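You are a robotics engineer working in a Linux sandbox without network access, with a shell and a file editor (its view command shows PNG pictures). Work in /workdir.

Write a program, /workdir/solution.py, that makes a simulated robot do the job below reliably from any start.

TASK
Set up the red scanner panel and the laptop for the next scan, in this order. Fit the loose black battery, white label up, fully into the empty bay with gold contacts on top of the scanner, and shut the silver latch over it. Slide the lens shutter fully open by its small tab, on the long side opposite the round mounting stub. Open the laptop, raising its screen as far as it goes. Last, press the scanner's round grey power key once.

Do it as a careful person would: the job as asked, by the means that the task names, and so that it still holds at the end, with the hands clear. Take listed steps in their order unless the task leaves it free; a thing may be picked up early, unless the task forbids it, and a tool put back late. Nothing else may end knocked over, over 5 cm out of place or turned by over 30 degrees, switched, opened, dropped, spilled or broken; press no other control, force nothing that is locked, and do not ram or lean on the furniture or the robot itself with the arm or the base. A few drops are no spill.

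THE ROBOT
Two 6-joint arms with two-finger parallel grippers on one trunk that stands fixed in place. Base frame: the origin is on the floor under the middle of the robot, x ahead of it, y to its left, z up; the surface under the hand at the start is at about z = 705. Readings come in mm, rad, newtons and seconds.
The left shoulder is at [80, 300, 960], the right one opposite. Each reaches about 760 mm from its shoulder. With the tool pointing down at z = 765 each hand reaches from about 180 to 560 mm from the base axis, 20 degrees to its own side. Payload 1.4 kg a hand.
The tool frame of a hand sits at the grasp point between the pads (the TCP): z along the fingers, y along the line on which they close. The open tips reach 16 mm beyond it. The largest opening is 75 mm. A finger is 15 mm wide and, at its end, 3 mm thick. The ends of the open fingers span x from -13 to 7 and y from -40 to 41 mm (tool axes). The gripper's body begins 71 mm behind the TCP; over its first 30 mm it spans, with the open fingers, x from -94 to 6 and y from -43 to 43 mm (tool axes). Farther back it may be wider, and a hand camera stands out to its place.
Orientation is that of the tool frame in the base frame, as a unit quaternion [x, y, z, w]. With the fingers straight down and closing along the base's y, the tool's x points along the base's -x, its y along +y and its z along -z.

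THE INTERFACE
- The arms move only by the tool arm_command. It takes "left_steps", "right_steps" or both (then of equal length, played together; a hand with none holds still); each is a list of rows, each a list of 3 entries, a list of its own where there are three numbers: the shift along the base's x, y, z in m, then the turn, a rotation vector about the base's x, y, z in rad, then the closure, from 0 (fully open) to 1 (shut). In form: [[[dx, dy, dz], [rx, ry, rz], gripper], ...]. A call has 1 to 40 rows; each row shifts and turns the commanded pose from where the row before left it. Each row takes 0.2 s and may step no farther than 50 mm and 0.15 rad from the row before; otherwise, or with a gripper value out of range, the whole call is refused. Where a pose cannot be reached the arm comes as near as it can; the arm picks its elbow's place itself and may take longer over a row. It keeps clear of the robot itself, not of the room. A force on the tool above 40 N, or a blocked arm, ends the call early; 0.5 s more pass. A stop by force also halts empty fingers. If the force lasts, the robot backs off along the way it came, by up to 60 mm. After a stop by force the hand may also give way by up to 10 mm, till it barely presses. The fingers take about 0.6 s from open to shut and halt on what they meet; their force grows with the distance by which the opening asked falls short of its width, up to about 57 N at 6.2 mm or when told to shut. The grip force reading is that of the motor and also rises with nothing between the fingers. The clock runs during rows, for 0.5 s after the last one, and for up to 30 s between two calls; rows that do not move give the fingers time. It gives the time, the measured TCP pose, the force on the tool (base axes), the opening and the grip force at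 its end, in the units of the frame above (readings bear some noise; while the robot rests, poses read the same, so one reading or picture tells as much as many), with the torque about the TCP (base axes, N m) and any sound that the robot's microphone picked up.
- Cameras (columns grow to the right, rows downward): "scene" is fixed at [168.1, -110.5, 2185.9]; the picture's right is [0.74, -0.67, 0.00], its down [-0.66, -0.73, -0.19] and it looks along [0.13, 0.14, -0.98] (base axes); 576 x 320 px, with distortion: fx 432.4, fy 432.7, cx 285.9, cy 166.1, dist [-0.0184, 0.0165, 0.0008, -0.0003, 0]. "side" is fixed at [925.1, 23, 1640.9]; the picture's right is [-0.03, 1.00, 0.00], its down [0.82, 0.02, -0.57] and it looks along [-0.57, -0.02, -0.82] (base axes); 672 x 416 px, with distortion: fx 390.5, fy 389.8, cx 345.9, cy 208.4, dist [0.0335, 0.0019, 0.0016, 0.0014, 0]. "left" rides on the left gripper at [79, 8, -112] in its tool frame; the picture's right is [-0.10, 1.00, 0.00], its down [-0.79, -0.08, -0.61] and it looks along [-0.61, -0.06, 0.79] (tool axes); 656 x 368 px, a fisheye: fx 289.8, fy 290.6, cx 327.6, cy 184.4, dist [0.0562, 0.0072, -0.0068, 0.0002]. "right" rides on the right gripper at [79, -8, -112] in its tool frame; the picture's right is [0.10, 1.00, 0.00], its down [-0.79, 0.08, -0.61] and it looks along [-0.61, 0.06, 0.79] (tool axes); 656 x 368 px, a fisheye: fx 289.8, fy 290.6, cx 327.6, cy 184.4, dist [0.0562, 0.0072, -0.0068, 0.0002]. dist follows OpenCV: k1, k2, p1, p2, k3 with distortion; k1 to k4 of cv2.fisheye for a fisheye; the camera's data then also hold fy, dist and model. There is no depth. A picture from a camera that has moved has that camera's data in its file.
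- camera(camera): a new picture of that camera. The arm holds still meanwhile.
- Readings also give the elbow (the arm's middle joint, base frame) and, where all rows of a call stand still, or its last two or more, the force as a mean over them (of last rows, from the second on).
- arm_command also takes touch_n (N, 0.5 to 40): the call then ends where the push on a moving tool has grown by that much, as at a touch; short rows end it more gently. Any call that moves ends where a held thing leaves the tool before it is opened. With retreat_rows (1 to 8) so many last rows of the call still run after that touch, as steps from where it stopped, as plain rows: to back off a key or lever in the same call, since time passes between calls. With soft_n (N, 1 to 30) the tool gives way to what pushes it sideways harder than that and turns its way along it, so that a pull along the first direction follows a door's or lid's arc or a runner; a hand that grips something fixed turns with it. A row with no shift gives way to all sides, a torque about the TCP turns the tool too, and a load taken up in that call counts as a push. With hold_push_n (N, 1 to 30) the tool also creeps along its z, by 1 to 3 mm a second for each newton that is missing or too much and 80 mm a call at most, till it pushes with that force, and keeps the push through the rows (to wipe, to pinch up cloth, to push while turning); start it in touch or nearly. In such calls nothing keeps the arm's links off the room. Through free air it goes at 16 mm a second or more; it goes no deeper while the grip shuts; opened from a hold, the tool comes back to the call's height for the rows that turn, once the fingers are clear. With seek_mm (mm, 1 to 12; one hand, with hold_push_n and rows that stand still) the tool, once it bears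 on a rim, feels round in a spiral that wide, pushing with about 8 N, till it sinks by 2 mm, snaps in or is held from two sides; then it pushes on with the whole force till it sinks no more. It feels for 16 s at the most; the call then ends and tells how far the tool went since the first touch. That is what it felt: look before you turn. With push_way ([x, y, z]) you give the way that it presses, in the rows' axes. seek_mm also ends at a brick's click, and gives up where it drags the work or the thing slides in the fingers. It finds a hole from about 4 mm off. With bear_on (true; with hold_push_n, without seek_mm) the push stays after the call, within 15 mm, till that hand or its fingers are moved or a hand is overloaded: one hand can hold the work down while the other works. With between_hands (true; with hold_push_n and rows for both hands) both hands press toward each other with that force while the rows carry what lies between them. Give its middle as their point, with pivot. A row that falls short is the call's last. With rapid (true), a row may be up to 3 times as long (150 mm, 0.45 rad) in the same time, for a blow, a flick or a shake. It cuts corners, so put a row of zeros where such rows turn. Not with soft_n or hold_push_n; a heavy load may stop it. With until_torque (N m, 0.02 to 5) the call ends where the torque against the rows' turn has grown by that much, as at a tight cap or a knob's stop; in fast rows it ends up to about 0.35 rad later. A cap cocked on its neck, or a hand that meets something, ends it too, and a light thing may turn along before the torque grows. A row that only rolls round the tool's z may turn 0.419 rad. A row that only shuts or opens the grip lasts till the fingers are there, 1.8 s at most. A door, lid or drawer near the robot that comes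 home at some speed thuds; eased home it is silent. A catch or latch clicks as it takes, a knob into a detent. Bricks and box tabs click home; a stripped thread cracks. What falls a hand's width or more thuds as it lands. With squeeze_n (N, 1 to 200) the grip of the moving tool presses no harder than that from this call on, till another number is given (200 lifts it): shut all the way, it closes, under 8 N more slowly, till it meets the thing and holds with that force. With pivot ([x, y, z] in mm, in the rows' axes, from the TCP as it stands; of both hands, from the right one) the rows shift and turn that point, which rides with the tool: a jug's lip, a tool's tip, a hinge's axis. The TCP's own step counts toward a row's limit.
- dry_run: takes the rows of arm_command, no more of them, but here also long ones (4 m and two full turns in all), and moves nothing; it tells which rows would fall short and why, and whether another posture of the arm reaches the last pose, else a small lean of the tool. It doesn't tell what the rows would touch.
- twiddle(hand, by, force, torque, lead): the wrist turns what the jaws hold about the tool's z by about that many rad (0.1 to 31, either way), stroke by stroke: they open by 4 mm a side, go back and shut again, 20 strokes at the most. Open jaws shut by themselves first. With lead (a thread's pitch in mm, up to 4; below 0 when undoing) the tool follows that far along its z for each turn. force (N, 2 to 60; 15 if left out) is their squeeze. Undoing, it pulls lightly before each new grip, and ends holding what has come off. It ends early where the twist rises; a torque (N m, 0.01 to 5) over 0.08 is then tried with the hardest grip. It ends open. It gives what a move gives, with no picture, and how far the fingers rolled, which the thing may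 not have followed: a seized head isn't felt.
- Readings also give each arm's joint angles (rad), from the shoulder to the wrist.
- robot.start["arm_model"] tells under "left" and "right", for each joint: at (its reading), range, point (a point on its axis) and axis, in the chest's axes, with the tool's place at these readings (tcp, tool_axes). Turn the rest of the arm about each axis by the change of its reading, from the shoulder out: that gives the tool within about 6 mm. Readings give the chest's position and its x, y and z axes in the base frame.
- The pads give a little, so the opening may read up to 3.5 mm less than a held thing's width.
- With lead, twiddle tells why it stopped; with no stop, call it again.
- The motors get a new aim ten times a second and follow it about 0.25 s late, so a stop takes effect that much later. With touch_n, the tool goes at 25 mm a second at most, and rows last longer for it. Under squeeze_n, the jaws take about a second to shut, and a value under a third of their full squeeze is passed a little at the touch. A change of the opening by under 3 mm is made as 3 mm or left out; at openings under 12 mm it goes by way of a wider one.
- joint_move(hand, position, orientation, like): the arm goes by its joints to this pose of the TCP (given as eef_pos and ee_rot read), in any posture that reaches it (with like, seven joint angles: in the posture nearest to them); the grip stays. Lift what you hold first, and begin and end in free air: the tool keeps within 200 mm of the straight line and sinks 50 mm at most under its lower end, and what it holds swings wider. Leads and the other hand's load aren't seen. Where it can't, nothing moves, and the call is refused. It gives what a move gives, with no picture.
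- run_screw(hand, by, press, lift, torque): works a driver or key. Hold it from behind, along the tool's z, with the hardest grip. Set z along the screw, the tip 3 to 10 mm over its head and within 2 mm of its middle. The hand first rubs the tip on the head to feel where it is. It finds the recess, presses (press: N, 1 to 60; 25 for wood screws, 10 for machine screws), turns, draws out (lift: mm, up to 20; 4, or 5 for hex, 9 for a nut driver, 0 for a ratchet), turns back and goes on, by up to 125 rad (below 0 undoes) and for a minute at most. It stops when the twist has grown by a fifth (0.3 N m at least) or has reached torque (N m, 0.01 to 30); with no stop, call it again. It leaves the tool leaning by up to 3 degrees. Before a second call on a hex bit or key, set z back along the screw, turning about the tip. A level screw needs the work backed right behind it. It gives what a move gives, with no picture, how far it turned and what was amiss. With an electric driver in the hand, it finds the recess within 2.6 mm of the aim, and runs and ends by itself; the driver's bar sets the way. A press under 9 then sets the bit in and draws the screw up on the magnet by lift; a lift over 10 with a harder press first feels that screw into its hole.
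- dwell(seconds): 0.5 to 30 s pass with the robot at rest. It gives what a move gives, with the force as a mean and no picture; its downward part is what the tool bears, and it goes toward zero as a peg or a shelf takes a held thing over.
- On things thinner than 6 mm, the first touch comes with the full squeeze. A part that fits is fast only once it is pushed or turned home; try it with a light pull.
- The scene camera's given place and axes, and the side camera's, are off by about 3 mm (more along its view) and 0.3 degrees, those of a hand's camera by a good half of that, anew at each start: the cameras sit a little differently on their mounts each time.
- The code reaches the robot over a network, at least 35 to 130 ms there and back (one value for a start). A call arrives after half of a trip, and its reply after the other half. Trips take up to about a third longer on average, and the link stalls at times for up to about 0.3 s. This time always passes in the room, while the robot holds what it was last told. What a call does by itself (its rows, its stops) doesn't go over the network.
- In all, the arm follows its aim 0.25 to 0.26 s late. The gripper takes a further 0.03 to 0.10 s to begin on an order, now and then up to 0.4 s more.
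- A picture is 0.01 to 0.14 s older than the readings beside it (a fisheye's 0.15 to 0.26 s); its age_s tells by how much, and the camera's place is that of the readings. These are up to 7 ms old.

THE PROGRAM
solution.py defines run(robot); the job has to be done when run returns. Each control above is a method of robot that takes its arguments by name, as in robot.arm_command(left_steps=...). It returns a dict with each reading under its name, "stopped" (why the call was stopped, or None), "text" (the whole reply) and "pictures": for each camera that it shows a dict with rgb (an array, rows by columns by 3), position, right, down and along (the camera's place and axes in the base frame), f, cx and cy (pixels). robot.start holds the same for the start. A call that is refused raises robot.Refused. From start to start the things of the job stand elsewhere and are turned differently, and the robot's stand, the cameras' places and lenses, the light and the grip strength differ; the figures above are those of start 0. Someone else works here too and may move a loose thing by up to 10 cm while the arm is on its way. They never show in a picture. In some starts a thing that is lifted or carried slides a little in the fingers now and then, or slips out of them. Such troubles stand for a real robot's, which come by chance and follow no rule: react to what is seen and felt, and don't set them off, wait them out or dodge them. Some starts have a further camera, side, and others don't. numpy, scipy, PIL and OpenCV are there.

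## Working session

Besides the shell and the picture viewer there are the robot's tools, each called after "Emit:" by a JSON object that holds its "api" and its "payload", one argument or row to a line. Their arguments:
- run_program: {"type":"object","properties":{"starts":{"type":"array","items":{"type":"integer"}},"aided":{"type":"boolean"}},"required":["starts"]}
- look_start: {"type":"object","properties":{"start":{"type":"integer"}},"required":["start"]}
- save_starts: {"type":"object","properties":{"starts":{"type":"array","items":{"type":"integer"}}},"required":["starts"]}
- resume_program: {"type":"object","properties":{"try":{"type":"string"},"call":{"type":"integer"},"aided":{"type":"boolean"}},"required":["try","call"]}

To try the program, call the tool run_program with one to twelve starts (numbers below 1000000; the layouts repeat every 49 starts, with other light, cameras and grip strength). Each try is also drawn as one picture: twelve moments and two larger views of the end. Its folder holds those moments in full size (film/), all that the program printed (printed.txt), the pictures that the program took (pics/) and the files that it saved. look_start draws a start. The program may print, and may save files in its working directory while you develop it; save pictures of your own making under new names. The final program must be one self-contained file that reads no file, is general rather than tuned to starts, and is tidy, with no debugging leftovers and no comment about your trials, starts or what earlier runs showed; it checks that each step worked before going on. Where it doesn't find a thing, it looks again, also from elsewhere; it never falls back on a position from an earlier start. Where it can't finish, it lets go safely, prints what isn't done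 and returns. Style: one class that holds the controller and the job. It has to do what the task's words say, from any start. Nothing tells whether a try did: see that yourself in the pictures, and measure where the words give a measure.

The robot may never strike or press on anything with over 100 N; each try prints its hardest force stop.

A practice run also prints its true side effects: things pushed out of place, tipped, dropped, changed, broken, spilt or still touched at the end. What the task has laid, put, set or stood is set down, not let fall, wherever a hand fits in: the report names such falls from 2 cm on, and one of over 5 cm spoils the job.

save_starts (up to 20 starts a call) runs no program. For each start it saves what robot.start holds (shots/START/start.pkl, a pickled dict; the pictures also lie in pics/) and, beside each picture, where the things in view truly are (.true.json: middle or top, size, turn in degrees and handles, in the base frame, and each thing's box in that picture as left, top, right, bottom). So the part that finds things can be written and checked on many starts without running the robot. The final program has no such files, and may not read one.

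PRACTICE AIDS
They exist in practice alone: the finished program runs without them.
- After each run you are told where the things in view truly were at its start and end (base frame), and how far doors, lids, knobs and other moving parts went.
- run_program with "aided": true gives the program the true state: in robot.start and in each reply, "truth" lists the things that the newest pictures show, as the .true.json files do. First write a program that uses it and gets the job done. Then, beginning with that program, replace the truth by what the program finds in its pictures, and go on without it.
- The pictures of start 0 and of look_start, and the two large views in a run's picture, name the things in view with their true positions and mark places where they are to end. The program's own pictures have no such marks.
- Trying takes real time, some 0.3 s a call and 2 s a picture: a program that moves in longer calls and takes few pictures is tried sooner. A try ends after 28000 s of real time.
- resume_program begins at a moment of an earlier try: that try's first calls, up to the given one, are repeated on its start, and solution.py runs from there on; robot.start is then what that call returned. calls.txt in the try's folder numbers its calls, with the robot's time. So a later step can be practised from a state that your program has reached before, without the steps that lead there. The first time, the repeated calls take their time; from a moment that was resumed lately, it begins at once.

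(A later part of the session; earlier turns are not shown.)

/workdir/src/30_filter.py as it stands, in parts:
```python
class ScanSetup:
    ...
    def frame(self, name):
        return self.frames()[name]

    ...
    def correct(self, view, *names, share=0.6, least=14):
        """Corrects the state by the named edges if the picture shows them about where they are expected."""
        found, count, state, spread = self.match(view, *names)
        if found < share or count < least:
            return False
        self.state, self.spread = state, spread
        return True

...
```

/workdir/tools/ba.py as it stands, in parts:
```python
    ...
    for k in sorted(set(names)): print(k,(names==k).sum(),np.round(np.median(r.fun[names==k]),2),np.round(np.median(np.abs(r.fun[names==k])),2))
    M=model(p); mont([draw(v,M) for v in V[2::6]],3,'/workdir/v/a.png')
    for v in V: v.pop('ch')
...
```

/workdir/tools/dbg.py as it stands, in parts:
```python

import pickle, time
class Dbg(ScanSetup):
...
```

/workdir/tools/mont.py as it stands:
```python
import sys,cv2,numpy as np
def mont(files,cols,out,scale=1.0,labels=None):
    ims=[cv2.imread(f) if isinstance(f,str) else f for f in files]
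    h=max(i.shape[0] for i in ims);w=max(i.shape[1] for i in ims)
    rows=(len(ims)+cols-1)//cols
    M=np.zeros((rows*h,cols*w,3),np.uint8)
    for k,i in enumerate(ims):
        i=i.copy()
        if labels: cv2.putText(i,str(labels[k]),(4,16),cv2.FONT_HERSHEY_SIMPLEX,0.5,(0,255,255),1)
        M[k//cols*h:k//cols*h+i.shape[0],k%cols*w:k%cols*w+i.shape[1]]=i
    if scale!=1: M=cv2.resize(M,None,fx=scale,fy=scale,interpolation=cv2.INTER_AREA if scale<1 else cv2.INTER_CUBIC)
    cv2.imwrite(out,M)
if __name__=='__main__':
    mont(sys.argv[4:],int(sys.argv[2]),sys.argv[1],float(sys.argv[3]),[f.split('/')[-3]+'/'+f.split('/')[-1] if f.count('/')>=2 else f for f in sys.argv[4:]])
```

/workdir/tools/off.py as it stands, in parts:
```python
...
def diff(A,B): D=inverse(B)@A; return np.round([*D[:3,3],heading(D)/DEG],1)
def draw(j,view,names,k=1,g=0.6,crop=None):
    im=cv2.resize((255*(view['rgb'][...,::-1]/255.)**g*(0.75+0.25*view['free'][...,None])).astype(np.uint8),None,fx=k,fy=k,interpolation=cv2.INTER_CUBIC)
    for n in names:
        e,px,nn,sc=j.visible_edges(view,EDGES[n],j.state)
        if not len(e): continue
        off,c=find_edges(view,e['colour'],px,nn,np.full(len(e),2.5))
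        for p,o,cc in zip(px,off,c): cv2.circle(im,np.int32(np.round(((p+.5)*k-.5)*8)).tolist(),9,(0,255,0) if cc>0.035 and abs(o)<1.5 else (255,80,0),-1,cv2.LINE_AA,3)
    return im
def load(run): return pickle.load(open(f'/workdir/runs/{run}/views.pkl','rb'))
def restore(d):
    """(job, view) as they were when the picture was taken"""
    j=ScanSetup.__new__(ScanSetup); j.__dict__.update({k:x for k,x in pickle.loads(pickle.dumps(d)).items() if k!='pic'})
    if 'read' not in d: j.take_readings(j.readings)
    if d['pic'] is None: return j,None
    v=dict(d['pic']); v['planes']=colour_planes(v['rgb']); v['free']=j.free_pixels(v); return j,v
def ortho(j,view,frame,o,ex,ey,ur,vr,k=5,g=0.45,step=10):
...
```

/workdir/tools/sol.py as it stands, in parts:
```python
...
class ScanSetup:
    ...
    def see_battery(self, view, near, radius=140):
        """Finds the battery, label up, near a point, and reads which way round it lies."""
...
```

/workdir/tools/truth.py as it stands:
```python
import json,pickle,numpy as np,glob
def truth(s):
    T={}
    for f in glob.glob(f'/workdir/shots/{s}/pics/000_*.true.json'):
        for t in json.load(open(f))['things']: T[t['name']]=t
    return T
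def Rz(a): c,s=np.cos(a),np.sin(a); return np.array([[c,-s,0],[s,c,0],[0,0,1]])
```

Emit:
{"api": "run_program", "payload": {
  "starts": [223,213,232,204,225,243]
}}

```text
start 223: the program ran to its end; ended at 371 s after 255 calls; force stops 0; side effects: none; picture: runs/040_start223/film.png
truly, at the start (base frame, mm): red scanner panel middle [668.0, -145.0, 755.0], turned 12.0 degrees; battery latch middle [646.0, -96.0, 811.0], turned to 90.0 degrees (shut 0.0, open 90.0); lens shutter middle [794.0, -133.0, 742.0], slid to 0.0 (shut 0.0, open 34.0); laptop lid middle [510.0, 287.0, 815.0], turned to 30.0 degrees (shut 0.0, open 110.0); scanner power key middle [654.0, -272.0, 775.0], slid to -0.0 (shut 0.0, open 2.0); laptop space key middle [454.0, 248.0, 738.0], slid to -0.0 (shut 0.0, open 2.0); laptop middle [482.0, 264.0, 725.0], turned 3.0 degrees; battery pack middle [450.0, -150.0, 720.0], turned 0.0 degrees; laptop enter key middle [590.0, 292.0, 738.0], slid to -0.0 (shut 0.0, open 2.0); scanner scan key middle [646.0, -233.0, 775.0], slid to -0.0 (shut 0.0, open 2.0); keyboard middle [507.0, 588.0, 798.0], turned 0.0 degrees; keyboard enter key middle [581.0, 575.0, 807.0], slid to -0.0 (shut 0.0, open 2.0); laptop cord middle [219.0, 166.0, 540.0]; computer mouse middle [751.0, 563.0, 802.0], turned 8.0 degrees
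truly, at the end (base frame, mm): red scanner panel middle [666.0, -112.0, 755.0], turned 15.0 degrees; battery latch middle [601.0, -41.0, 811.0], turned to 0.0 degrees (shut 0.0, open 90.0); lens shutter middle [782.0, -60.0, 742.0], slid to 33.4 (shut 0.0, open 34.0); laptop lid middle [501.0, 492.0, 848.0], turned to 130.0 degrees (shut 0.0, open 110.0); scanner power key middle [658.0, -240.0, 775.0], slid to -0.0 (shut 0.0, open 2.0); laptop escape key middle [334.0, 338.0, 738.0], slid to -0.0 (shut 0.0, open 2.0); monitor middle [561.0, 769.0, 1022.0], turned -10.0 degrees
truly, parts that move: battery latch turns from 0 (shut) to 90 (open) degrees: 90 at the start, -0 to 90 on the way, 0 at the end; lens shutter slides from 0 (shut) to 34 (open) mm: 0 at the start, 0 to 34 on the way, 33.4 at the end; laptop lid turns from 0 (shut) to 110 (open) degrees: 30 at the start, 30 to 130 on the way, 130 at the end; scanner power key slides from 0 (shut) to 2 (open) mm: -0 at the start, -0 to 1.5 on the way, -0 at the end; laptop space key slides from 0 (shut) to 2 (open) mm: -0 at the start, -0 to -0 on the way, -0 at the end; laptop enter key slides from 0 (shut) to 2 (open) mm: -0 at the start, -0 to -0 on the way, -0 at the end; scanner scan key slides from 0 (shut) to 2 (open) mm: -0 at the start, -0 to -0 on the way, -0 at the end; keyboard enter key slides from 0 (shut) to 2 (open) mm: -0 at the start, -0 to -0 on the way, -0 at the end

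start 213: the program ran to its end; ended at 589 s after 424 calls; force stops 5, the hardest at 40 N; side effects: none; picture: runs/040_start213/film.png
truly, at the start (base frame, mm): red scanner panel middle [613.0, -125.0, 755.0], turned 178.0 degrees; battery latch middle [624.0, -178.0, 811.0], turned to 90.0 degrees (shut 0.0, open 90.0); lens shutter middle [488.0, -108.0, 742.0], slid to 0.0 (shut 0.0, open 34.0); laptop lid middle [410.0, 287.0, 815.0], turned to 30.0 degrees (shut 0.0, open 110.0); scanner power key middle [657.0, -4.0, 775.0], slid to -0.0 (shut 0.0, open 2.0); laptop space key middle [354.0, 248.0, 738.0], slid to -0.0 (shut 0.0, open 2.0); laptop middle [382.0, 264.0, 725.0], turned 3.0 degrees; laptop enter key middle [490.0, 292.0, 738.0], slid to -0.0 (shut 0.0, open 2.0); battery pack middle [350.0, -150.0, 720.0], turned 0.0 degrees; laptop power key middle [584.0, 384.0, 738.0], slid to -0.0 (shut 0.0, open 2.0); keyboard enter key middle [481.0, 575.0, 807.0], slid to -0.0 (shut 0.0, open 2.0); keyboard middle [407.0, 588.0, 798.0], turned 0.0 degrees; computer mouse middle [651.0, 563.0, 802.0], turned 8.0 degrees; scanner scan key middle [656.0, -44.0, 775.0], slid to -0.0 (shut 0.0, open 2.0); monitor middle [461.0, 769.0, 1022.0], turned -10.0 degrees
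truly, at the end (base frame, mm): red scanner panel middle [596.0, -113.0, 755.0], turned 174.0 degrees; battery latch middle [631.0, -202.0, 811.0], turned to 0.0 degrees (shut 0.0, open 90.0); lens shutter middle [468.0, -121.0, 742.0], slid to 34.0 (shut 0.0, open 34.0); laptop lid middle [414.0, 302.0, 792.0], turned to 19.5 degrees (shut 0.0, open 110.0); scanner power key middle [647.0, 4.0, 775.0], slid to -0.0 (shut 0.0, open 2.0); monitor middle [461.0, 769.0, 1022.0], turned -10.0 degrees; keyboard middle [407.0, 588.0, 798.0], turned 0.0 degrees; keyboard enter key middle [481.0, 575.0, 807.0], slid to -0.0 (shut 0.0, open 2.0); laptop middle [384.0, 293.0, 725.0], turned -4.0 degrees; video cord middle [292.0, 816.0, 790.0]
truly, parts that move: battery latch turns from 0 (shut) to 90 (open) degrees: 90 at the start, -0 to 90 on the way, 0 at the end; lens shutter slides from 0 (shut) to 34 (open) mm: 0 at the start, 0 to 34 on the way, 34 at the end; laptop lid turns from 0 (shut) to 110 (open) degrees: 30 at the start, 19.5 to 30 on the way, 19.5 at the end; scanner power key slides from 0 (shut) to 2 (open) mm: -0 at the start, -0 to -0 on the way, -0 at the end; laptop space key slides from 0 (shut) to 2 (open) mm: -0 at the start, -0 to -0 on the way, -0 at the end; laptop enter key slides from 0 (shut) to 2 (open) mm: -0 at the start, -0 to -0 on the way, -0 at the end; laptop power key slides from 0 (shut) to 2 (open) mm: -0 at the start, -0 to -0 on the way, -0 at the end; keyboard enter key slides from 0 (shut) to 2 (open) mm: -0 at the start, -0 to -0 on the way, -0 at the end

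start 232: the program ran to its end; ended at 170 s after 93 calls; force stops 0; side effects: battery tipped; picture: runs/040_start232/film.png
truly, at the start (base frame, mm): red scanner panel middle [603.0, -156.0, 755.0], turned 162.0 degrees; battery latch middle [598.0, -210.0, 811.0], turned to 90.0 degrees (shut 0.0, open 90.0); lens shutter middle [488.0, -105.0, 742.0], slid to 0.0 (shut 0.0, open 34.0); laptop lid middle [410.0, 287.0, 815.0], turned to 30.0 degrees (shut 0.0, open 110.0); scanner power key middle [678.0, -52.0, 775.0], slid to -0.0 (shut 0.0, open 2.0); laptop space key middle [354.0, 248.0, 738.0], slid to -0.0 (shut 0.0, open 2.0); laptop middle [382.0, 264.0, 725.0], turned 3.0 degrees; laptop enter key middle [490.0, 292.0, 738.0], slid to -0.0 (shut 0.0, open 2.0); battery pack middle [350.0, -150.0, 720.0], turned 0.0 degrees; laptop power key middle [584.0, 384.0, 738.0], slid to -0.0 (shut 0.0, open 2.0); keyboard enter key middle [481.0, 575.0, 807.0], slid to -0.0 (shut 0.0, open 2.0); keyboard middle [407.0, 588.0, 798.0], turned 0.0 degrees; scanner scan key middle [666.0, -90.0, 775.0], slid to -0.0 (shut 0.0, open 2.0); computer mouse middle [651.0, 563.0, 802.0], turned 8.0 degrees; monitor middle [461.0, 769.0, 1022.0], turned -10.0 degrees
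truly, at the end (base frame, mm): red scanner panel middle [603.0, -156.0, 755.0], turned 162.0 degrees; battery latch middle [598.0, -210.0, 811.0], turned to 90.0 degrees (shut 0.0, open 90.0); lens shutter middle [488.0, -105.0, 742.0], slid to 0.0 (shut 0.0, open 34.0); laptop lid middle [410.0, 287.0, 815.0], turned to 30.0 degrees (shut 0.0, open 110.0); scanner power key middle [678.0, -52.0, 775.0], slid to -0.0 (shut 0.0, open 2.0); monitor middle [461.0, 769.0, 1022.0], turned -10.0 degrees; keyboard middle [407.0, 588.0, 798.0], turned 0.0 degrees; keyboard enter key middle [481.0, 575.0, 807.0], slid to -0.0 (shut 0.0, open 2.0); video cord middle [292.0, 816.0, 790.0]
truly, parts that move: battery latch turns from 0 (shut) to 90 (open) degrees: 90 at the start, 90 to 90 on the way, 90 at the end; lens shutter slides from 0 (shut) to 34 (open) mm: 0 at the start, 0 to 0 on the way, 0 at the end; laptop lid turns from 0 (shut) to 110 (open) degrees: 30 at the start, 30 to 30 on the way, 30 at the end; scanner power key slides from 0 (shut) to 2 (open) mm: -0 at the start, -0 to -0 on the way, -0 at the end; laptop space key slides from 0 (shut) to 2 (open) mm: -0 at the start, -0 to -0 on the way, -0 at the end; laptop enter key slides from 0 (shut) to 2 (open) mm: -0 at the start, -0 to -0 on the way, -0 at the end; laptop power key slides from 0 (shut) to 2 (open) mm: -0 at the start, -0 to -0 on the way, -0 at the end; keyboard enter key slides from 0 (shut) to 2 (open) mm: -0 at the start, -0 to -0 on the way, -0 at the end

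start 204: the program ran to its end; ended at 344 s after 265 calls; force stops 0; side effects: none; picture: runs/040_start204/film.png
truly, at the start (base frame, mm): red scanner panel middle [630.0, -183.0, 755.0], turned 77.0 degrees; battery latch middle [576.0, -183.0, 811.0], turned to 90.0 degrees (shut 0.0, open 90.0); lens shutter middle [670.0, -63.0, 742.0], slid to 0.0 (shut 0.0, open 34.0); laptop lid middle [410.0, 287.0, 815.0], turned to 30.0 degrees (shut 0.0, open 110.0); scanner power key middle [740.0, -248.0, 775.0], slid to -0.0 (shut 0.0, open 2.0); laptop space key middle [354.0, 248.0, 738.0], slid to -0.0 (shut 0.0, open 2.0); laptop middle [382.0, 264.0, 725.0], turned 3.0 degrees; laptop enter key middle [490.0, 292.0, 738.0], slid to -0.0 (shut 0.0, open 2.0); battery pack middle [350.0, -150.0, 720.0], turned 0.0 degrees; laptop power key middle [584.0, 384.0, 738.0], slid to -0.0 (shut 0.0, open 2.0); keyboard enter key middle [481.0, 575.0, 807.0], slid to -0.0 (shut 0.0, open 2.0); keyboard middle [407.0, 588.0, 798.0], turned 0.0 degrees; scanner scan key middle [701.0, -239.0, 775.0], slid to -0.0 (shut 0.0, open 2.0); computer mouse middle [651.0, 563.0, 802.0], turned 8.0 degrees; monitor middle [461.0, 769.0, 1022.0], turned -10.0 degrees; mouse cord middle [640.0, 667.0, 788.0]
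truly, at the end (base frame, mm): red scanner panel middle [608.0, -157.0, 755.0], turned 72.0 degrees; battery latch middle [513.0, -174.0, 811.0], turned to 0.0 degrees (shut 0.0, open 90.0); lens shutter middle [626.0, -31.0, 742.0], slid to 34.0 (shut 0.0, open 34.0); laptop lid middle [401.0, 492.0, 848.0], turned to 130.0 degrees (shut 0.0, open 110.0); scanner power key middle [712.0, -232.0, 775.0], slid to -0.0 (shut 0.0, open 2.0); monitor middle [461.0, 769.0, 1022.0], turned -10.0 degrees; laptop escape key middle [234.0, 338.0, 738.0], slid to -0.0 (shut 0.0, open 2.0); laptop space key middle [354.0, 248.0, 738.0], slid to -0.0 (shut 0.0, open 2.0); laptop middle [381.0, 264.0, 725.0], turned 3.0 degrees; laptop enter key middle [490.0, 292.0, 738.0], slid to -0.0 (shut 0.0, open 2.0)
truly, parts that move: battery latch turns from 0 (shut) to 90 (open) degrees: 90 at the start, -0 to 90 on the way, 0 at the end; lens shutter slides from 0 (shut) to 34 (open) mm: 0 at the start, 0 to 34 on the way, 34 at the end; laptop lid turns from 0 (shut) to 110 (open) degrees: 30 at the start, 30 to 130 on the way, 130 at the end; scanner power key slides from 0 (shut) to 2 (open) mm: -0 at the start, -0 to 1.5 on the way, -0 at the end; laptop space key slides from 0 (shut) to 2 (open) mm: -0 at the start, -0 to -0 on the way, -0 at the end; laptop enter key slides from 0 (shut) to 2 (open) mm: -0 at the start, -0 to -0 on the way, -0 at the end; laptop power key slides from 0 (shut) to 2 (open) mm: -0 at the start, -0 to -0 on the way, -0 at the end; keyboard enter key slides from 0 (shut) to 2 (open) mm: -0 at the start, -0 to -0 on the way, -0 at the end

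start 225: the program ran to its end; ended at 551 s after 380 calls; force stops 1, the hardest at 40 N; side effects: none; picture: runs/040_start225/film.png
truly, at the start (base frame, mm): red scanner panel middle [701.0, -149.0, 755.0], turned 164.0 degrees; battery latch middle [699.0, -203.0, 811.0], turned to 90.0 degrees (shut 0.0, open 90.0); lens shutter middle [584.0, -102.0, 742.0], slid to 0.0 (shut 0.0, open 34.0); laptop lid middle [510.0, 287.0, 815.0], turned to 30.0 degrees (shut 0.0, open 110.0); scanner power key middle [773.0, -42.0, 775.0], slid to -0.0 (shut 0.0, open 2.0); laptop space key middle [454.0, 248.0, 738.0], slid to -0.0 (shut 0.0, open 2.0); laptop middle [482.0, 264.0, 725.0], turned 3.0 degrees; battery pack middle [450.0, -150.0, 720.0], turned 0.0 degrees; laptop enter key middle [590.0, 292.0, 738.0], slid to -0.0 (shut 0.0, open 2.0); keyboard middle [507.0, 588.0, 798.0], turned 0.0 degrees; laptop power key middle [684.0, 384.0, 738.0], slid to -0.0 (shut 0.0, open 2.0); keyboard enter key middle [581.0, 575.0, 807.0], slid to -0.0 (shut 0.0, open 2.0); laptop cord middle [219.0, 166.0, 540.0]; scanner scan key middle [762.0, -81.0, 775.0], slid to -0.0 (shut 0.0, open 2.0); computer mouse middle [751.0, 563.0, 802.0], turned 8.0 degrees
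truly, at the end (base frame, mm): red scanner panel middle [709.0, -137.0, 755.0], turned 146.0 degrees; battery latch middle [698.0, -233.0, 811.0], turned to 0.0 degrees (shut 0.0, open 90.0); lens shutter middle [593.0, -84.0, 742.0], slid to 34.0 (shut 0.0, open 34.0); laptop lid middle [501.0, 492.0, 848.0], turned to 130.0 degrees (shut 0.0, open 110.0); scanner power key middle [810.0, -58.0, 775.0], slid to -0.0 (shut 0.0, open 2.0); laptop escape key middle [334.0, 338.0, 738.0], slid to -0.0 (shut 0.0, open 2.0); keyboard middle [507.0, 588.0, 798.0], turned 0.0 degrees; monitor middle [561.0, 769.0, 1022.0], turned -10.0 degrees
truly, parts that move: battery latch turns from 0 (shut) to 90 (open) degrees: 90 at the start, 0 to 90 on the way, 0 at the end; lens shutter slides from 0 (shut) to 34 (open) mm: 0 at the start, 0 to 34 on the way, 34 at the end; laptop lid turns from 0 (shut) to 110 (open) degrees: 30 at the start, 29.4 to 130 on the way, 130 at the end; scanner power key slides from 0 (shut) to 2 (open) mm: -0 at the start, -0 to 1.5 on the way, -0 at the end; laptop space key slides from 0 (shut) to 2 (open) mm: -0 at the start, -0 to -0 on the way, -0 at the end; laptop enter key slides from 0 (shut) to 2 (open) mm: -0 at the start, -0 to -0 on the way, -0 at the end; laptop power key slides from 0 (shut) to 2 (open) mm: -0 at the start, -0 to -0 on the way, -0 at the end; keyboard enter key slides from 0 (shut) to 2 (open) mm: -0 at the start, -0 to -0 on the way, -0 at the end

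start 243: the program ran to its end; ended at 601 s after 440 calls; force stops 2, the hardest at 40 N; side effects: none; picture: runs/040_start243/film.png
truly, at the start (base frame, mm): red scanner panel middle [727.0, -144.0, 755.0], turned -179.0 degrees; battery latch middle [740.0, -197.0, 811.0], turned to 90.0 degrees (shut 0.0, open 90.0); lens shutter middle [602.0, -133.0, 742.0], slid to 0.0 (shut 0.0, open 34.0); laptop lid middle [510.0, 287.0, 815.0], turned to 30.0 degrees (shut 0.0, open 110.0); scanner power key middle [765.0, -22.0, 775.0], slid to -0.0 (shut 0.0, open 2.0); laptop space key middle [454.0, 248.0, 738.0], slid to -0.0 (shut 0.0, open 2.0); laptop middle [482.0, 264.0, 725.0], turned 3.0 degrees; battery pack middle [450.0, -150.0, 720.0], turned 0.0 degrees; laptop enter key middle [590.0, 292.0, 738.0], slid to -0.0 (shut 0.0, open 2.0); keyboard middle [507.0, 588.0, 798.0], turned 0.0 degrees; keyboard enter key middle [581.0, 575.0, 807.0], slid to -0.0 (shut 0.0, open 2.0); laptop cord middle [219.0, 166.0, 540.0]; computer mouse middle [751.0, 563.0, 802.0], turned 8.0 degrees
truly, at the end (base frame, mm): red scanner panel middle [746.0, -122.0, 755.0], turned -167.0 degrees; battery latch middle [809.0, -195.0, 811.0], turned to 0.0 degrees (shut 0.0, open 90.0); lens shutter middle [629.0, -171.0, 742.0], slid to 34.0 (shut 0.0, open 34.0); laptop lid middle [501.0, 492.0, 848.0], turned to 130.0 degrees (shut 0.0, open 110.0); scanner power key middle [757.0, 5.0, 775.0], slid to -0.0 (shut 0.0, open 2.0); monitor middle [561.0, 769.0, 1022.0], turned -10.0 degrees
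truly, parts that move: battery latch turns from 0 (shut) to 90 (open) degrees: 90 at the start, -0 to 90 on the way, 0 at the end; lens shutter slides from 0 (shut) to 34 (open) mm: 0 at the start, 0 to 34 on the way, 34 at the end; laptop lid turns from 0 (shut) to 110 (open) degrees: 30 at the start, 29.3 to 130 on the way, 130 at the end; scanner power key slides from 0 (shut) to 2 (open) mm: -0 at the start, -0 to 1.5 on the way, -0 at the end; laptop space key slides from 0 (shut) to 2 (open) mm: -0 at the start, -0 to -0 on the way, -0 at the end; laptop enter key slides from 0 (shut) to 2 (open) mm: -0 at the start, -0 to -0 on the way, -0 at the end; keyboard enter key slides from 0 (shut) to 2 (open) mm: -0 at the start, -0 to -0 on the way, -0 at the end; scanner scan key slides from 0 (shut) to 2 (open) mm: -0 at the start, -0 to -0 on the way, -0 at the end
```

```bash
cd /workdir; sed -i 's/^import pickle, time/import pickle, time\nnp.set_printoptions(suppress=True)/' tools/dbg.py; tools/lg 040_start213 040_start232 | cut -c1-520;  tools/lg 040_start223 040_start204 040_start225 040_start243 | grep -v "^lid\|^stroke" | cut -c1-220
```

```text
/workdir/runs/040_start213; pick right pitch -10 [ 0 0 29] ; 
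drag scanner left [142.4 11] load [13.2 -4.8 5.6] to [112 -68.4 0 0 0 -22.8] t46;  see 13 left ('scanner',) 0.00 0 False; shutter 0.5 t97; 
dragged [111.5 -60.4 0.6 0.3 0 -24.5]; from home [111.5 -60.4 0.6 0.3 0 -24.5] t97; pick right pitch 0 [ 0 0 28] ;  see 18 right ('battery',) 0.36 13 False; pick right pitch -10 [ 0 0 29] ; pick right pitch 0 [ 0 0 28] ; 
Mishap: the battery does not go into the bay; pick right pitch 0 [ 0 0 28] ; 
Mishap: the battery slipped out of the fingers; pick right pitch 0 [ 0 0 28] ; DONE fit the battery t296; latch 90 t327; DONE shut the latch t327; shutter 35.5 t353; DONE open the shutter t353; 
lid 28.0 laptop [376.8 267.8 706.7 -0 -0 2.2] t357; 
drag laptop right [-169.5 -300.6] load [ 0 15.2 0 ] to [ 4.6 41.5 0 0 0 -12.7] t357;  see 64 right ('screen',) 0.95 18 False;  !! right 407.9 F 40 N;  !! right 418.4 F 40 N;  !! right 428.8 F 40 N;  !! right 434.0 F 40 N;  !! right 443.1 F 40 N;  !! right 445.3 None ;  scan lid False 0.47 30 value 28.0;  scan lid False 0.61 39 value 28.0;  scan lid False 0.53 34 value 25.0;  see 76 scene ('laptop',) 0.45 23 False;  scan lid False 0.34 21 value 75.0; 
Mishap: the laptop is not to be seen;  scan lid False 0.53 34 value 28.0;  scan lid False 0.58 37 value 28.0;  scan lid False 0.45 29 value 25.0;  see 92 scene ('laptop',) 0.46 24 False;  scan lid False 0.36 22 value 75.0; 
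Mishap: the laptop is not to be seen;  scan lid False 0.47 30 value 28.0;  scan lid False 0.62 40 value 28.0;  scan lid False 0.48 31 value 25.0;  see 108 scene ('laptop',) 0.45 23 False;  scan lid False 0.34 21 value 75.0; 
Mishap: the laptop is not to be seen; 
drag scanner right [142.4 46.5] load [-10.4 6 0 ] to [-86.3 21.9 0 0 0 31.5] t504;  see 113 right ('scanner',) 0.00 0 False; shutter 35.5 t550; 
dragged [-80.1 18 -0.3 -0.4 -0 31.2]; from home [48 -9.7 -1.3 -0.3 -0.4 6.6] t550; 
drag scanner right [ 139.2 -136] load [-10 0 0] to [-26.5 3.3 0 0 0 -14 ] t550; shutter 35.0 t585; 
dragged [-30 -1.7 0.3 0.2 0 -10.7]; from home [ 18.4 -14.8 -1.3 -0.1 -0.5 -4.1] t585; 
Not done: open the laptop, press the power key; 

/workdir/runs/040_start232; pick right pitch -30 [ 0 0 28] ;  see 8 right ('scanner',) 1.00 13 False;  see 9 right ('scanner',) 0.00 0 False;  see 10 right ('scanner',) 0.00 0 False; 
Mishap: the battery slipped out of the fingers;  detect right battery False;  detect right battery False;  see 18 left ('scanner',) 0.00 0 False;  detect left battery False;  detect left battery False;  see 19 left ('scanner',) 0.00 0 False;  detect left battery False;  detect left battery False;  detect right battery False;  detect right battery False;  see 21 right ('scanner',) 0.00 0 False;  detect right battery False;  detect right battery False;  see 22 right ('scanner',) 0.00 0 False;  detect right battery Fa
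Mishap: the battery is not to be seen;  see 31 left ('scanner',) 0.00 0 False;  detect left battery False;  detect left battery False;  see 34 left ('scanner',) 0.00 0 False;  detect left battery False;  detect left battery False;  see 35 left ('scanner',) 0.00 0 False;  detect left battery False;  detect left battery False;  detect right battery False;  detect right battery False;  see 37 right ('scanner',) 0.00 0 False;  detect right battery False;  detect right battery False;  see 38 right ('scanner',) 0.00 0 Fa
Mishap: the scanner is out of reach; 
Not done: fit the battery, shut the latch, open the shutter, open the laptop, press the power key; 

/workdir/runs/040_start223; pick right pitch 40 [ 0 -20 28] ;  see 10 right ('scanner',) 0.44 20 False;  see 11 right ('battery',) 0.56 19 False;  see 11 right ('battery',) 0.27 9 False; 
drag scanner right [-105 0] load [-14.3 3 5.9] to [-199.9 86.5 0 0 0 -22.8] t45; 
dragged [-1.952e+02 7.800e+01 2.000e-01 2.000e-01 -1.000e-01 -2.360e+01]; from home [-1.952e+02 7.800e+01 2.000e-01 2.000e-01 -1.0; pick right pitch 20 [ 0 0 29] ;  see 16 right ('battery',) 0.78 28 False;  see 21 right 
drag scanner right [-132.8 7.9] load [14.7 -1.8 0 ] to [214.8 1.4 0 0 0 14.8] t310; 
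dragged [ 2.015e+02 3.640e+01 1.600e+00 1.000e-01 -2.000e-01 2.660e+01]; from home [ 2.4 32.4 -0.9 0.7 0.1 3.1] t365; 
All is done.; 

/workdir/runs/040_start204; pick right pitch 0 [ 0 0 28] ;  see 11 right ('battery',) 0.66 23 False; DONE fit the battery t42; latch 90 t74; DONE shut the latch t74; 
drag scanner right [-105 0] load [-7.9 8.7 4.7] to [-33 58.4 0 0 0 -25.1] t74;  see 18 right ('scanner',) 0.00 0 False; 
dragged [-42.5 54.5 0.2 0.2 -0.2 -24.9]; from home [-42.5 54.5 0.2 0.2 -0.2 -24.9] t115; 
Mishap: the left hand has met something; shutter 34.0 t170; DONE open the shutter t170; 
drag scanner right [-137.2 5] load [12.9 -4.9 0 ] to [ 82.2 -18.2 0 0 0 17 ] t306; 
dragged [69.4 -3.2 0.7 -0 -0 19.7]; from home [17.9 23.9 -0.2 0.1 0.1 -4.9] t340; 
All is done.; 

/workdir/runs/040_start225; pick right pitch -20 [ 0 0 29] ;  see 9 right ('scanner',) 0.00 0 False;  see 10 right ('scanner',) 0.00 0 False; 
drag scanner left [141.6 11] load [ 7.9 -9.4 4.9] to [ 34.6 -65.2 0 0 0 -24.2] t47; shutter 1.0 t103; 
dragged [ 31.8 -59.1 -0.1 0.5 -0.3 -22.3]; from home [ 31.8 -59.1 -0.1 0.5 -0.3 -22.3] t103; pick right pitch 40 [ 0 0 28] ;  see 18 right ('battery',) 0.78 28 False; DONE fit the battery t134; latch 2 t163; latch 92 t19
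drag scanner left [141.6 12] load [13.8 5 5.9] to [168.7 92.2 0 0 0 17.3] t192; shutter 34.0 t235; 
dragged [ 1.478e+02 9.770e+01 3.000e-01 1.000e-01 -3.000e-01 7.000e-01]; from home [ 2.058e+02 -2.180e+01 2.000e-01 1.000e-01 -3.0; 
drag scanner left [142.4 45] load [-8.1 8.1 0 ] to [-87.8 41.5 0 0 0 39.4] t235;  see 36 left ('scanner',) 0.00 0 False; shutter 34.0 t281; 
dragged [-82.7 38.2 0.8 -0 -0.4 38.3]; from home [ 1.426e+02 4.390e+01 6.000e-01 -1.000e-01 -7.000e-01 1.700e+01] t281; shutter 34.5 t312; DONE open the shutter t312;  see 46 side ('laptop',) 1.00 17 False; 
drag scanner left [ 139.2 -136] load [-9 -2.2 0 ] to [-63.2 6 0 0 0 -38.8] t424;  !! left 449.5 F 40 N; shutter 36.0 t467; 
dragged [-58.5 18.4 1.6 -1.1 -1.2 -24.1]; from home [81 45.4 1.4 -1 -1.6 -7 ] t467; 
drag scanner right [ 77.5 176] load [ -3.6 -14.5 0 ] to [-21.2 -76.6 0 0 0 -3 ] t467; 
dragged [-52.5 -40.4 -0.1 0.3 0.3 -20.3]; from home [ 24.2 11.6 0 -0.5 -1.5 -27.3] t511; 
drag scanner right [-17.5 176] load [ -3 -12.1 0 ] to [ -5.3 -40.8 0 0 0 13.1] t511; 
dragged [-10.7 -41.8 0.8 0.4 0.1 9.6]; from home [ -4.6 -20.4 0.4 -0.5 -1.3 -17.9] t547; 
All is done.; 

/workdir/runs/040_start243; pick right pitch 40 [ 0 0 28] ; 
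drag scanner right [142.4 11] load [11.7 -6.7 5.4] to [ 90.3 -89.9 0 0 0 -29.8] t43;  see 12 right ('scanner',) 0.00 0 False; shutter 1.0 t93; 
dragged [ 89.3 -78.9 1 0.1 -0 -31.8]; from home [ 89.3 -78.9 1 0.1 -0 -31.8] t93; pick right pitch 10 [ 0 0 29] ;  see 17 right ('battery',) 0.50 18 False; pick right pitch 10 [ 0 0 29] ; pick right pitch 30 [ 0 0 29] ; 
drag scanner right [ 139.1 12] load [13.8 5 5.9] to [129.3 64.4 0 0 0 13 ] t214; shutter 35.0 t259; 
dragged [105.6 61.5 -0.5 -0.3 -0.4 3.7]; from home [ 2.102e+02 -8.180e+01 1.300e+00 1.000e-01 -2.000e-01 -2.830e+01] t259; 
drag scanner right [142.4 46] load [-8.1 8.1 0 ] to [-75.8 39.7 0 0 0 34.8] t259;  see 41 right ('scanner',) 0.00 0 False; shutter 35.0 t301; 
dragged [-70.5 41.4 0.2 0.1 -0.2 33.8]; from home [167.8 -12 1.3 0 -0.4 5.5] t301; shutter 35.0 t323; DONE open the shutter t323;  see 51 side ('laptop',) 0.00 0 False; 
drag scanner right [142.4 46] load [-10.4 6 0 ] to [-112.2 19.4 0 0 0 40.4] t435;  see 66 right ('scanner',) 0.00 0 False; shutter 35.5 t481; 
dragged [-108.3 15.6 -0.5 -0 0.2 39.3]; from home [58.5 -8.1 0.2 -0.2 -0.2 45.2] t481; 
drag scanner right [ 138.3 -136] load [-10.9 2.7 0 ] to [-62.8 35 0 0 0 -30.3] t481;  !! right 498.7 F 40 N;  !! right 505.9 F 40 N; shutter 34.5 t529; 
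dragged [-76.7 22.7 0.5 -0.2 0.1 -25.5]; from home [-11.7 -46.5 0.4 -0.4 -0.1 19.7] t529; 
drag scanner left [ -12.7 -175.8] load [-3 12.1 0 ] to [ -5.3 40.8 0 0 0 -13.1] t529; 
dragged [-12.2 29.6 0.3 0.1 0 -8.3]; from home [-33.2 -22.6 0.6 -0.3 -0.1 11.4] t563; 
drag scanner right [142.4 45.5] load [12.9 7.5 6 ] to [17.1 10 0 0 0 0.8] t563;  see 80 right ('scanner',) 0.00 0 False; shutter 34.5 t596; 
dragged [13.7 4.4 -0.2 0.2 0.1 0.7]; from home [-20.7 -15.6 0.4 -0.1 0.1 12.1] t596; 
All is done.; 
```

View /workdir/runs/040_start232/film.png

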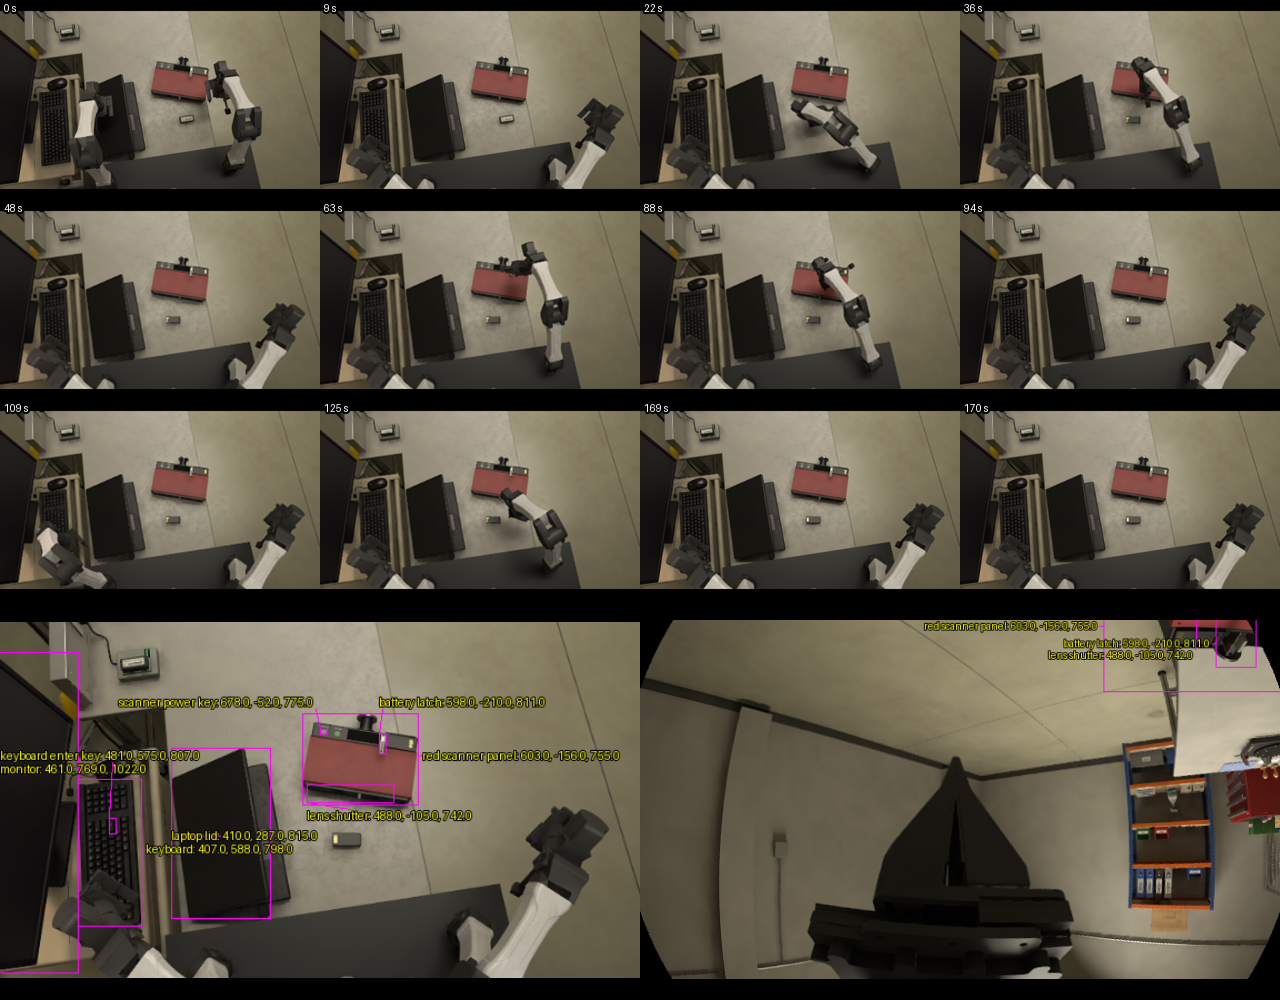

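```bash
cd /workdir; tools/pr 040_start213 200 | sed -n '/^dragged/,/DONE fit/p' | grep -v "see .*True$" | cut -c1-130 | head -90
```

```text
dragged [111.5 -60.4   0.6   0.3   0.  -24.5]; from home [111.5 -60.4   0.6   0.3   0.  -24.5] t97
pick right pitch 0 [ 0.  0. 28.] battery at [ 3.852e+02 -1.387e+02  7.741e+02 -6.000e-01  1.000e-01  1.534e+02]
  see 18 right ('battery',) 0.36 13 False
pick right pitch -10 [ 0.  0. 29.] battery at [ 403.  -137.5  776.     0.     0.   -16.9]
set down at [ 2.510e+01  1.046e+02  7.080e+01 -1.000e-01 -0.000e+00  4.490e+01]
pick right pitch 0 [ 0.  0. 28.] battery at [ 4.238e+02 -1.554e+02  7.734e+02 -1.000e-01  2.000e-01 -1.616e+02]
hover in bay [-6.3  0.2 16.4  3.5  7.6  0.1]
down in bay [-4.6  4.4  9.9  3.9  7.   0.4]
in in bay [-0.7 -0.9  3.9  0.   0.5  0.1]
end in bay [ 0.2 -1.1  3.3 -0.9 -0.2 -0.1]
hover in bay [-4.1  4.3 14.1  4.1  7.  -0.1]
down in bay [-5.7  1.3 10.9  3.4  7.4  0.3]
in in bay [-1.1  0.4  3.4  0.2  0.9 -0. ]
end in bay [ 0.2 -1.8  4.2 -1.  -0.4  0.2]
hover in bay [-4.1  2.5 16.6  4.1  7.1  0.3]
down in bay [-5.1  4.5 10.1  4.1  6.9  0.1]
in in bay [-1.6 -1.6  3.6 -0.4  0.7 -0. ]
end in bay [-1.4 -2.2  4.1 -1.5 -0.2  0. ]
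hover in bay [-4.6  4.6 15.6  4.2  7.   0.6]
down in bay [-4.9  0.5 10.1  3.5  7.5 -0. ]
in in bay [-0.9 -1.4  3.2 -0.3  0.2 -0. ]
end in bay [-0.2 -2.1  4.2 -1.1 -0.5  0.2]
Mishap: the battery does not go into the bay
set down at [ 45. 105.  71.   0.   0.  45.]
pick right pitch 0 [ 0.  0. 28.] battery at [ 4.063e+02 -1.472e+02  7.746e+02  6.000e-01 -3.000e-01 -1.622e+02]
Mishap: the battery slipped out of the fingers
pick right pitch 0 [ 0.  0. 28.] battery at [ 420.8 -138.4  776.    -0.     0.     0.9]
hover in bay [-4.9  4.7 16.   4.1  7.1  0.2]
down in bay [-4.6  2.5  8.4  3.7  7.3  0.2]
  HEARD 289.8 snap
in in bay [-1.1  0.7 -0.1 -0.2  0.1  0.2]
end in bay [-0.1 -0.7  0.5 -0.5 -0.2  0.4]
left in bay [-0.5 -0.6  0.5 -1.1 -0.3  0.3]
DONE fit the battery t296
dragged [-80.1  18.   -0.3  -0.4  -0.   31.2]; from home [48.  -9.7 -1.3 -0.3 -0.4  6.6] t550
drag scanner right hold [ 139.2 -136.    48.8 -112.9  -65.2   71.9] load [-10.   0.   0.] to [-26.5   3.3   0.    0.    0.  -14. ]
push 6/3 of 64 8.0 N soft 2.5 w 0.0 r t563 err [ 0.4 -1.8  4.6] [ 0.1 -0.9  0.2] F [-9.1, -4.7, 1.7] w 0.0 36.0
push 15/18 of 64 6.8 N soft 2.5 w 0.5 r t564 err [-0.3 -0.1  5.1] [-1.2 -1.2 -1.2] F [-15.4, -6.7, 9.7] w 0.0 35.9
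push 34/29 of 64 8.0 N soft 2.6 w 1.1 r t566 err [-0.2 -0.3  5.3] [ 0.7 -1.7  0.2] F [-8.3, -3.5, 3.4] w 0.0 35.5
push 50/48 of 64 6.1 N soft 2.7 w 1.7 r t567 err [-0.2  0.1  5.1] [-0.3 -1.3 -0.4] F [-8.2, -4.9, 4.3] w 0.0 36.4
push 50/54 of 64 5.4 N soft 2.7 w 2.3 r t568 err [-0.   0.6  4.9] [-1.  -1.2 -1.6] F [-10.4, -4.9, 8.0] w 0.0 35.4
push 50/53 of 64 8.3 N soft 2.7 w 2.8 r t569 err [ 0.4 -0.4  5.4] [-1.4 -1.2 -1.4] F [-11.0, 0.4, 4.9] w 0.0 36.3
push 56/53 of 64 10.9 N soft 2.8 w 3.4 r t570 err [ 0.1 -0.8  6. ] [-0.1 -1.3 -0.1] F [-12.8, -2.1, 4.9] w 0.0 36.2
push 60/59 of 64 9.9 N soft 2.8 w 4.0 r t572 err [-0.6  0.2  5.1] [-0.3 -1.3 -0.6] F [-12.6, -2.7, 7.3] w 0.0 35.9
push 62/63 of 64 9.5 N soft 2.8 w 4.6 r t573 err [-0.5  1.1  4.4] [-0.5 -1.2 -0.8] F [-13.3, -3.3, 8.2] w 0.0 36.1
push 63/64 of 64 9.9 N soft 2.9 w 5.0 r t574 err [-0.2  1.7  3.3] [-0.5 -1.3 -0.8] F [-12.8, -0.8, 8.1] w 0.0 36.1
shutter 35.0 t585
dragged [-30.   -1.7   0.3   0.2   0.  -10.7]; from home [ 18.4 -14.8  -1.3  -0.1  -0.5  -4.1] t585
Not done: open the laptop, press the power key
```

View /workdir/runs/040_start213/film.png

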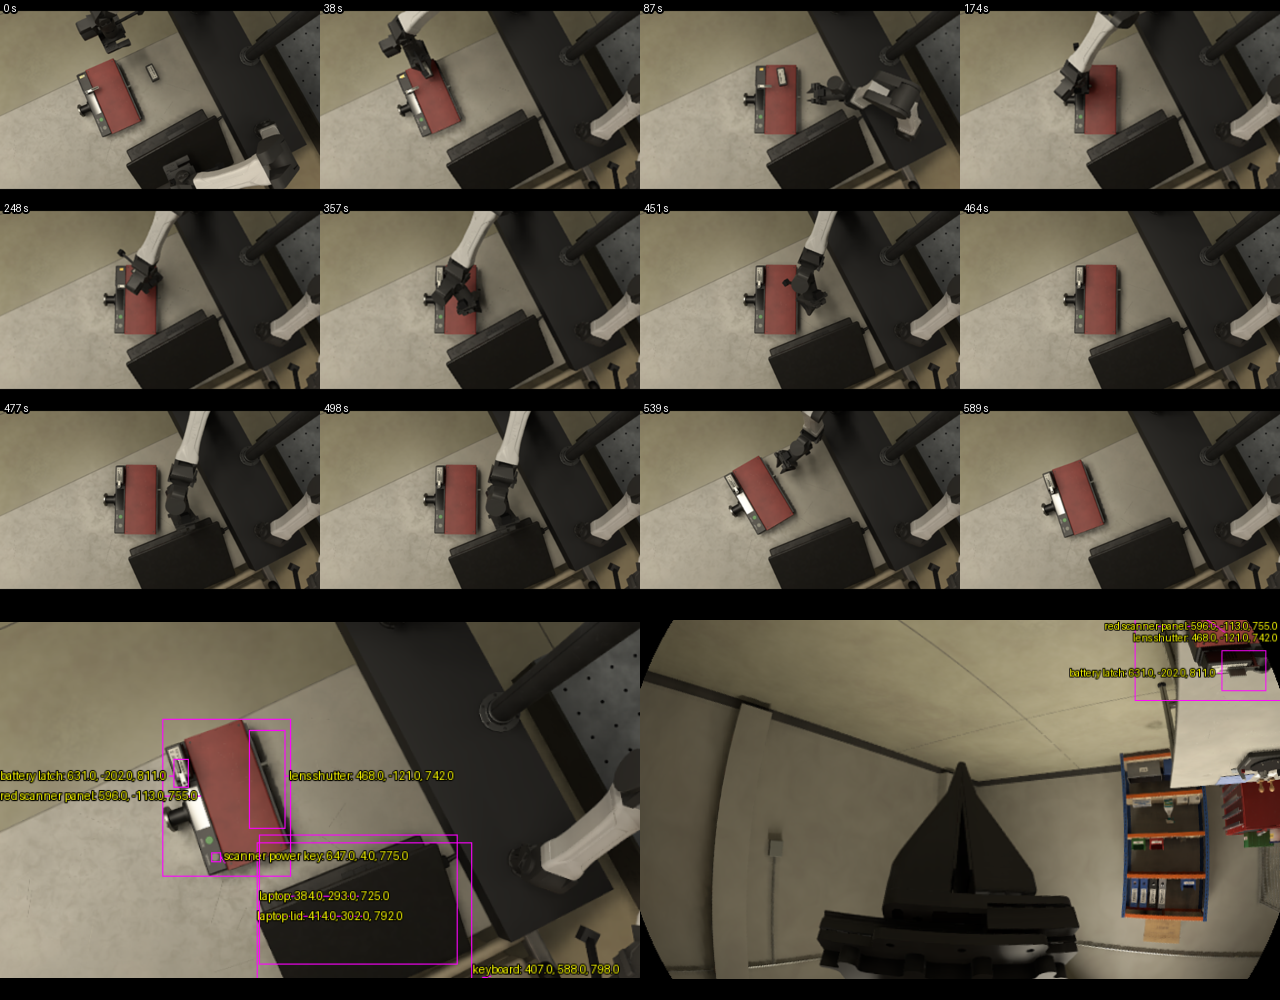

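```bash
cd /workdir; cat > /tmp/a.py <<'E'
from off import *
V=load('040_start213'); ims=[]
for k in (9,10,12,18,19,20):
    j,v=restore(V[k]); print(k,v['name'],j.readings['t'],diff(j.frame('battery'),j.frame('scanner')),j.holder)
    j.correct(v,'scanner')
    if k==18: j.see_battery(v,j.frame('battery')[:3,3]); print('  ->',diff(j.frame('battery'),j.frame('scanner')))
    else: j.correct(v,'battery')
    im=draw(j,v,['battery']); cv2.putText(im,str(k),(5,20),0,0.6,(0,255,0),2)
    o=ortho(j,v,j.frame('battery'),(0,0,30),(0,1,0),(-1,0,0),(-45,45),(-22,22),k=3,g=1,step=100); im[-o.shape[0]:,:o.shape[1]]=o
    ims.append(im)
cv2.imwrite('/workdir/v/a.png',np.vstack([np.hstack(ims[i:i+2]) for i in (0,2,4)]))
E
tools/py < /tmp/a.py
```

```text
9 right 26.3 [ 260.    32.3    1.  -178.1] room
10 right 31.8 [ 259.8   32.    31.8 -178.2] right
12 left 56.0 [ 67.9 108.8  68.8   0.3] scanner
18 right 106.9 [ 67.9 108.8  68.8   0.3] scanner
  -> [  52.9   98.8   71.3 -170.1]
19 right 111.0 [  52.9   98.8   71.3 -170.1] room
20 right 113.5 [  53.3   99.    71.2 -170. ] room
```

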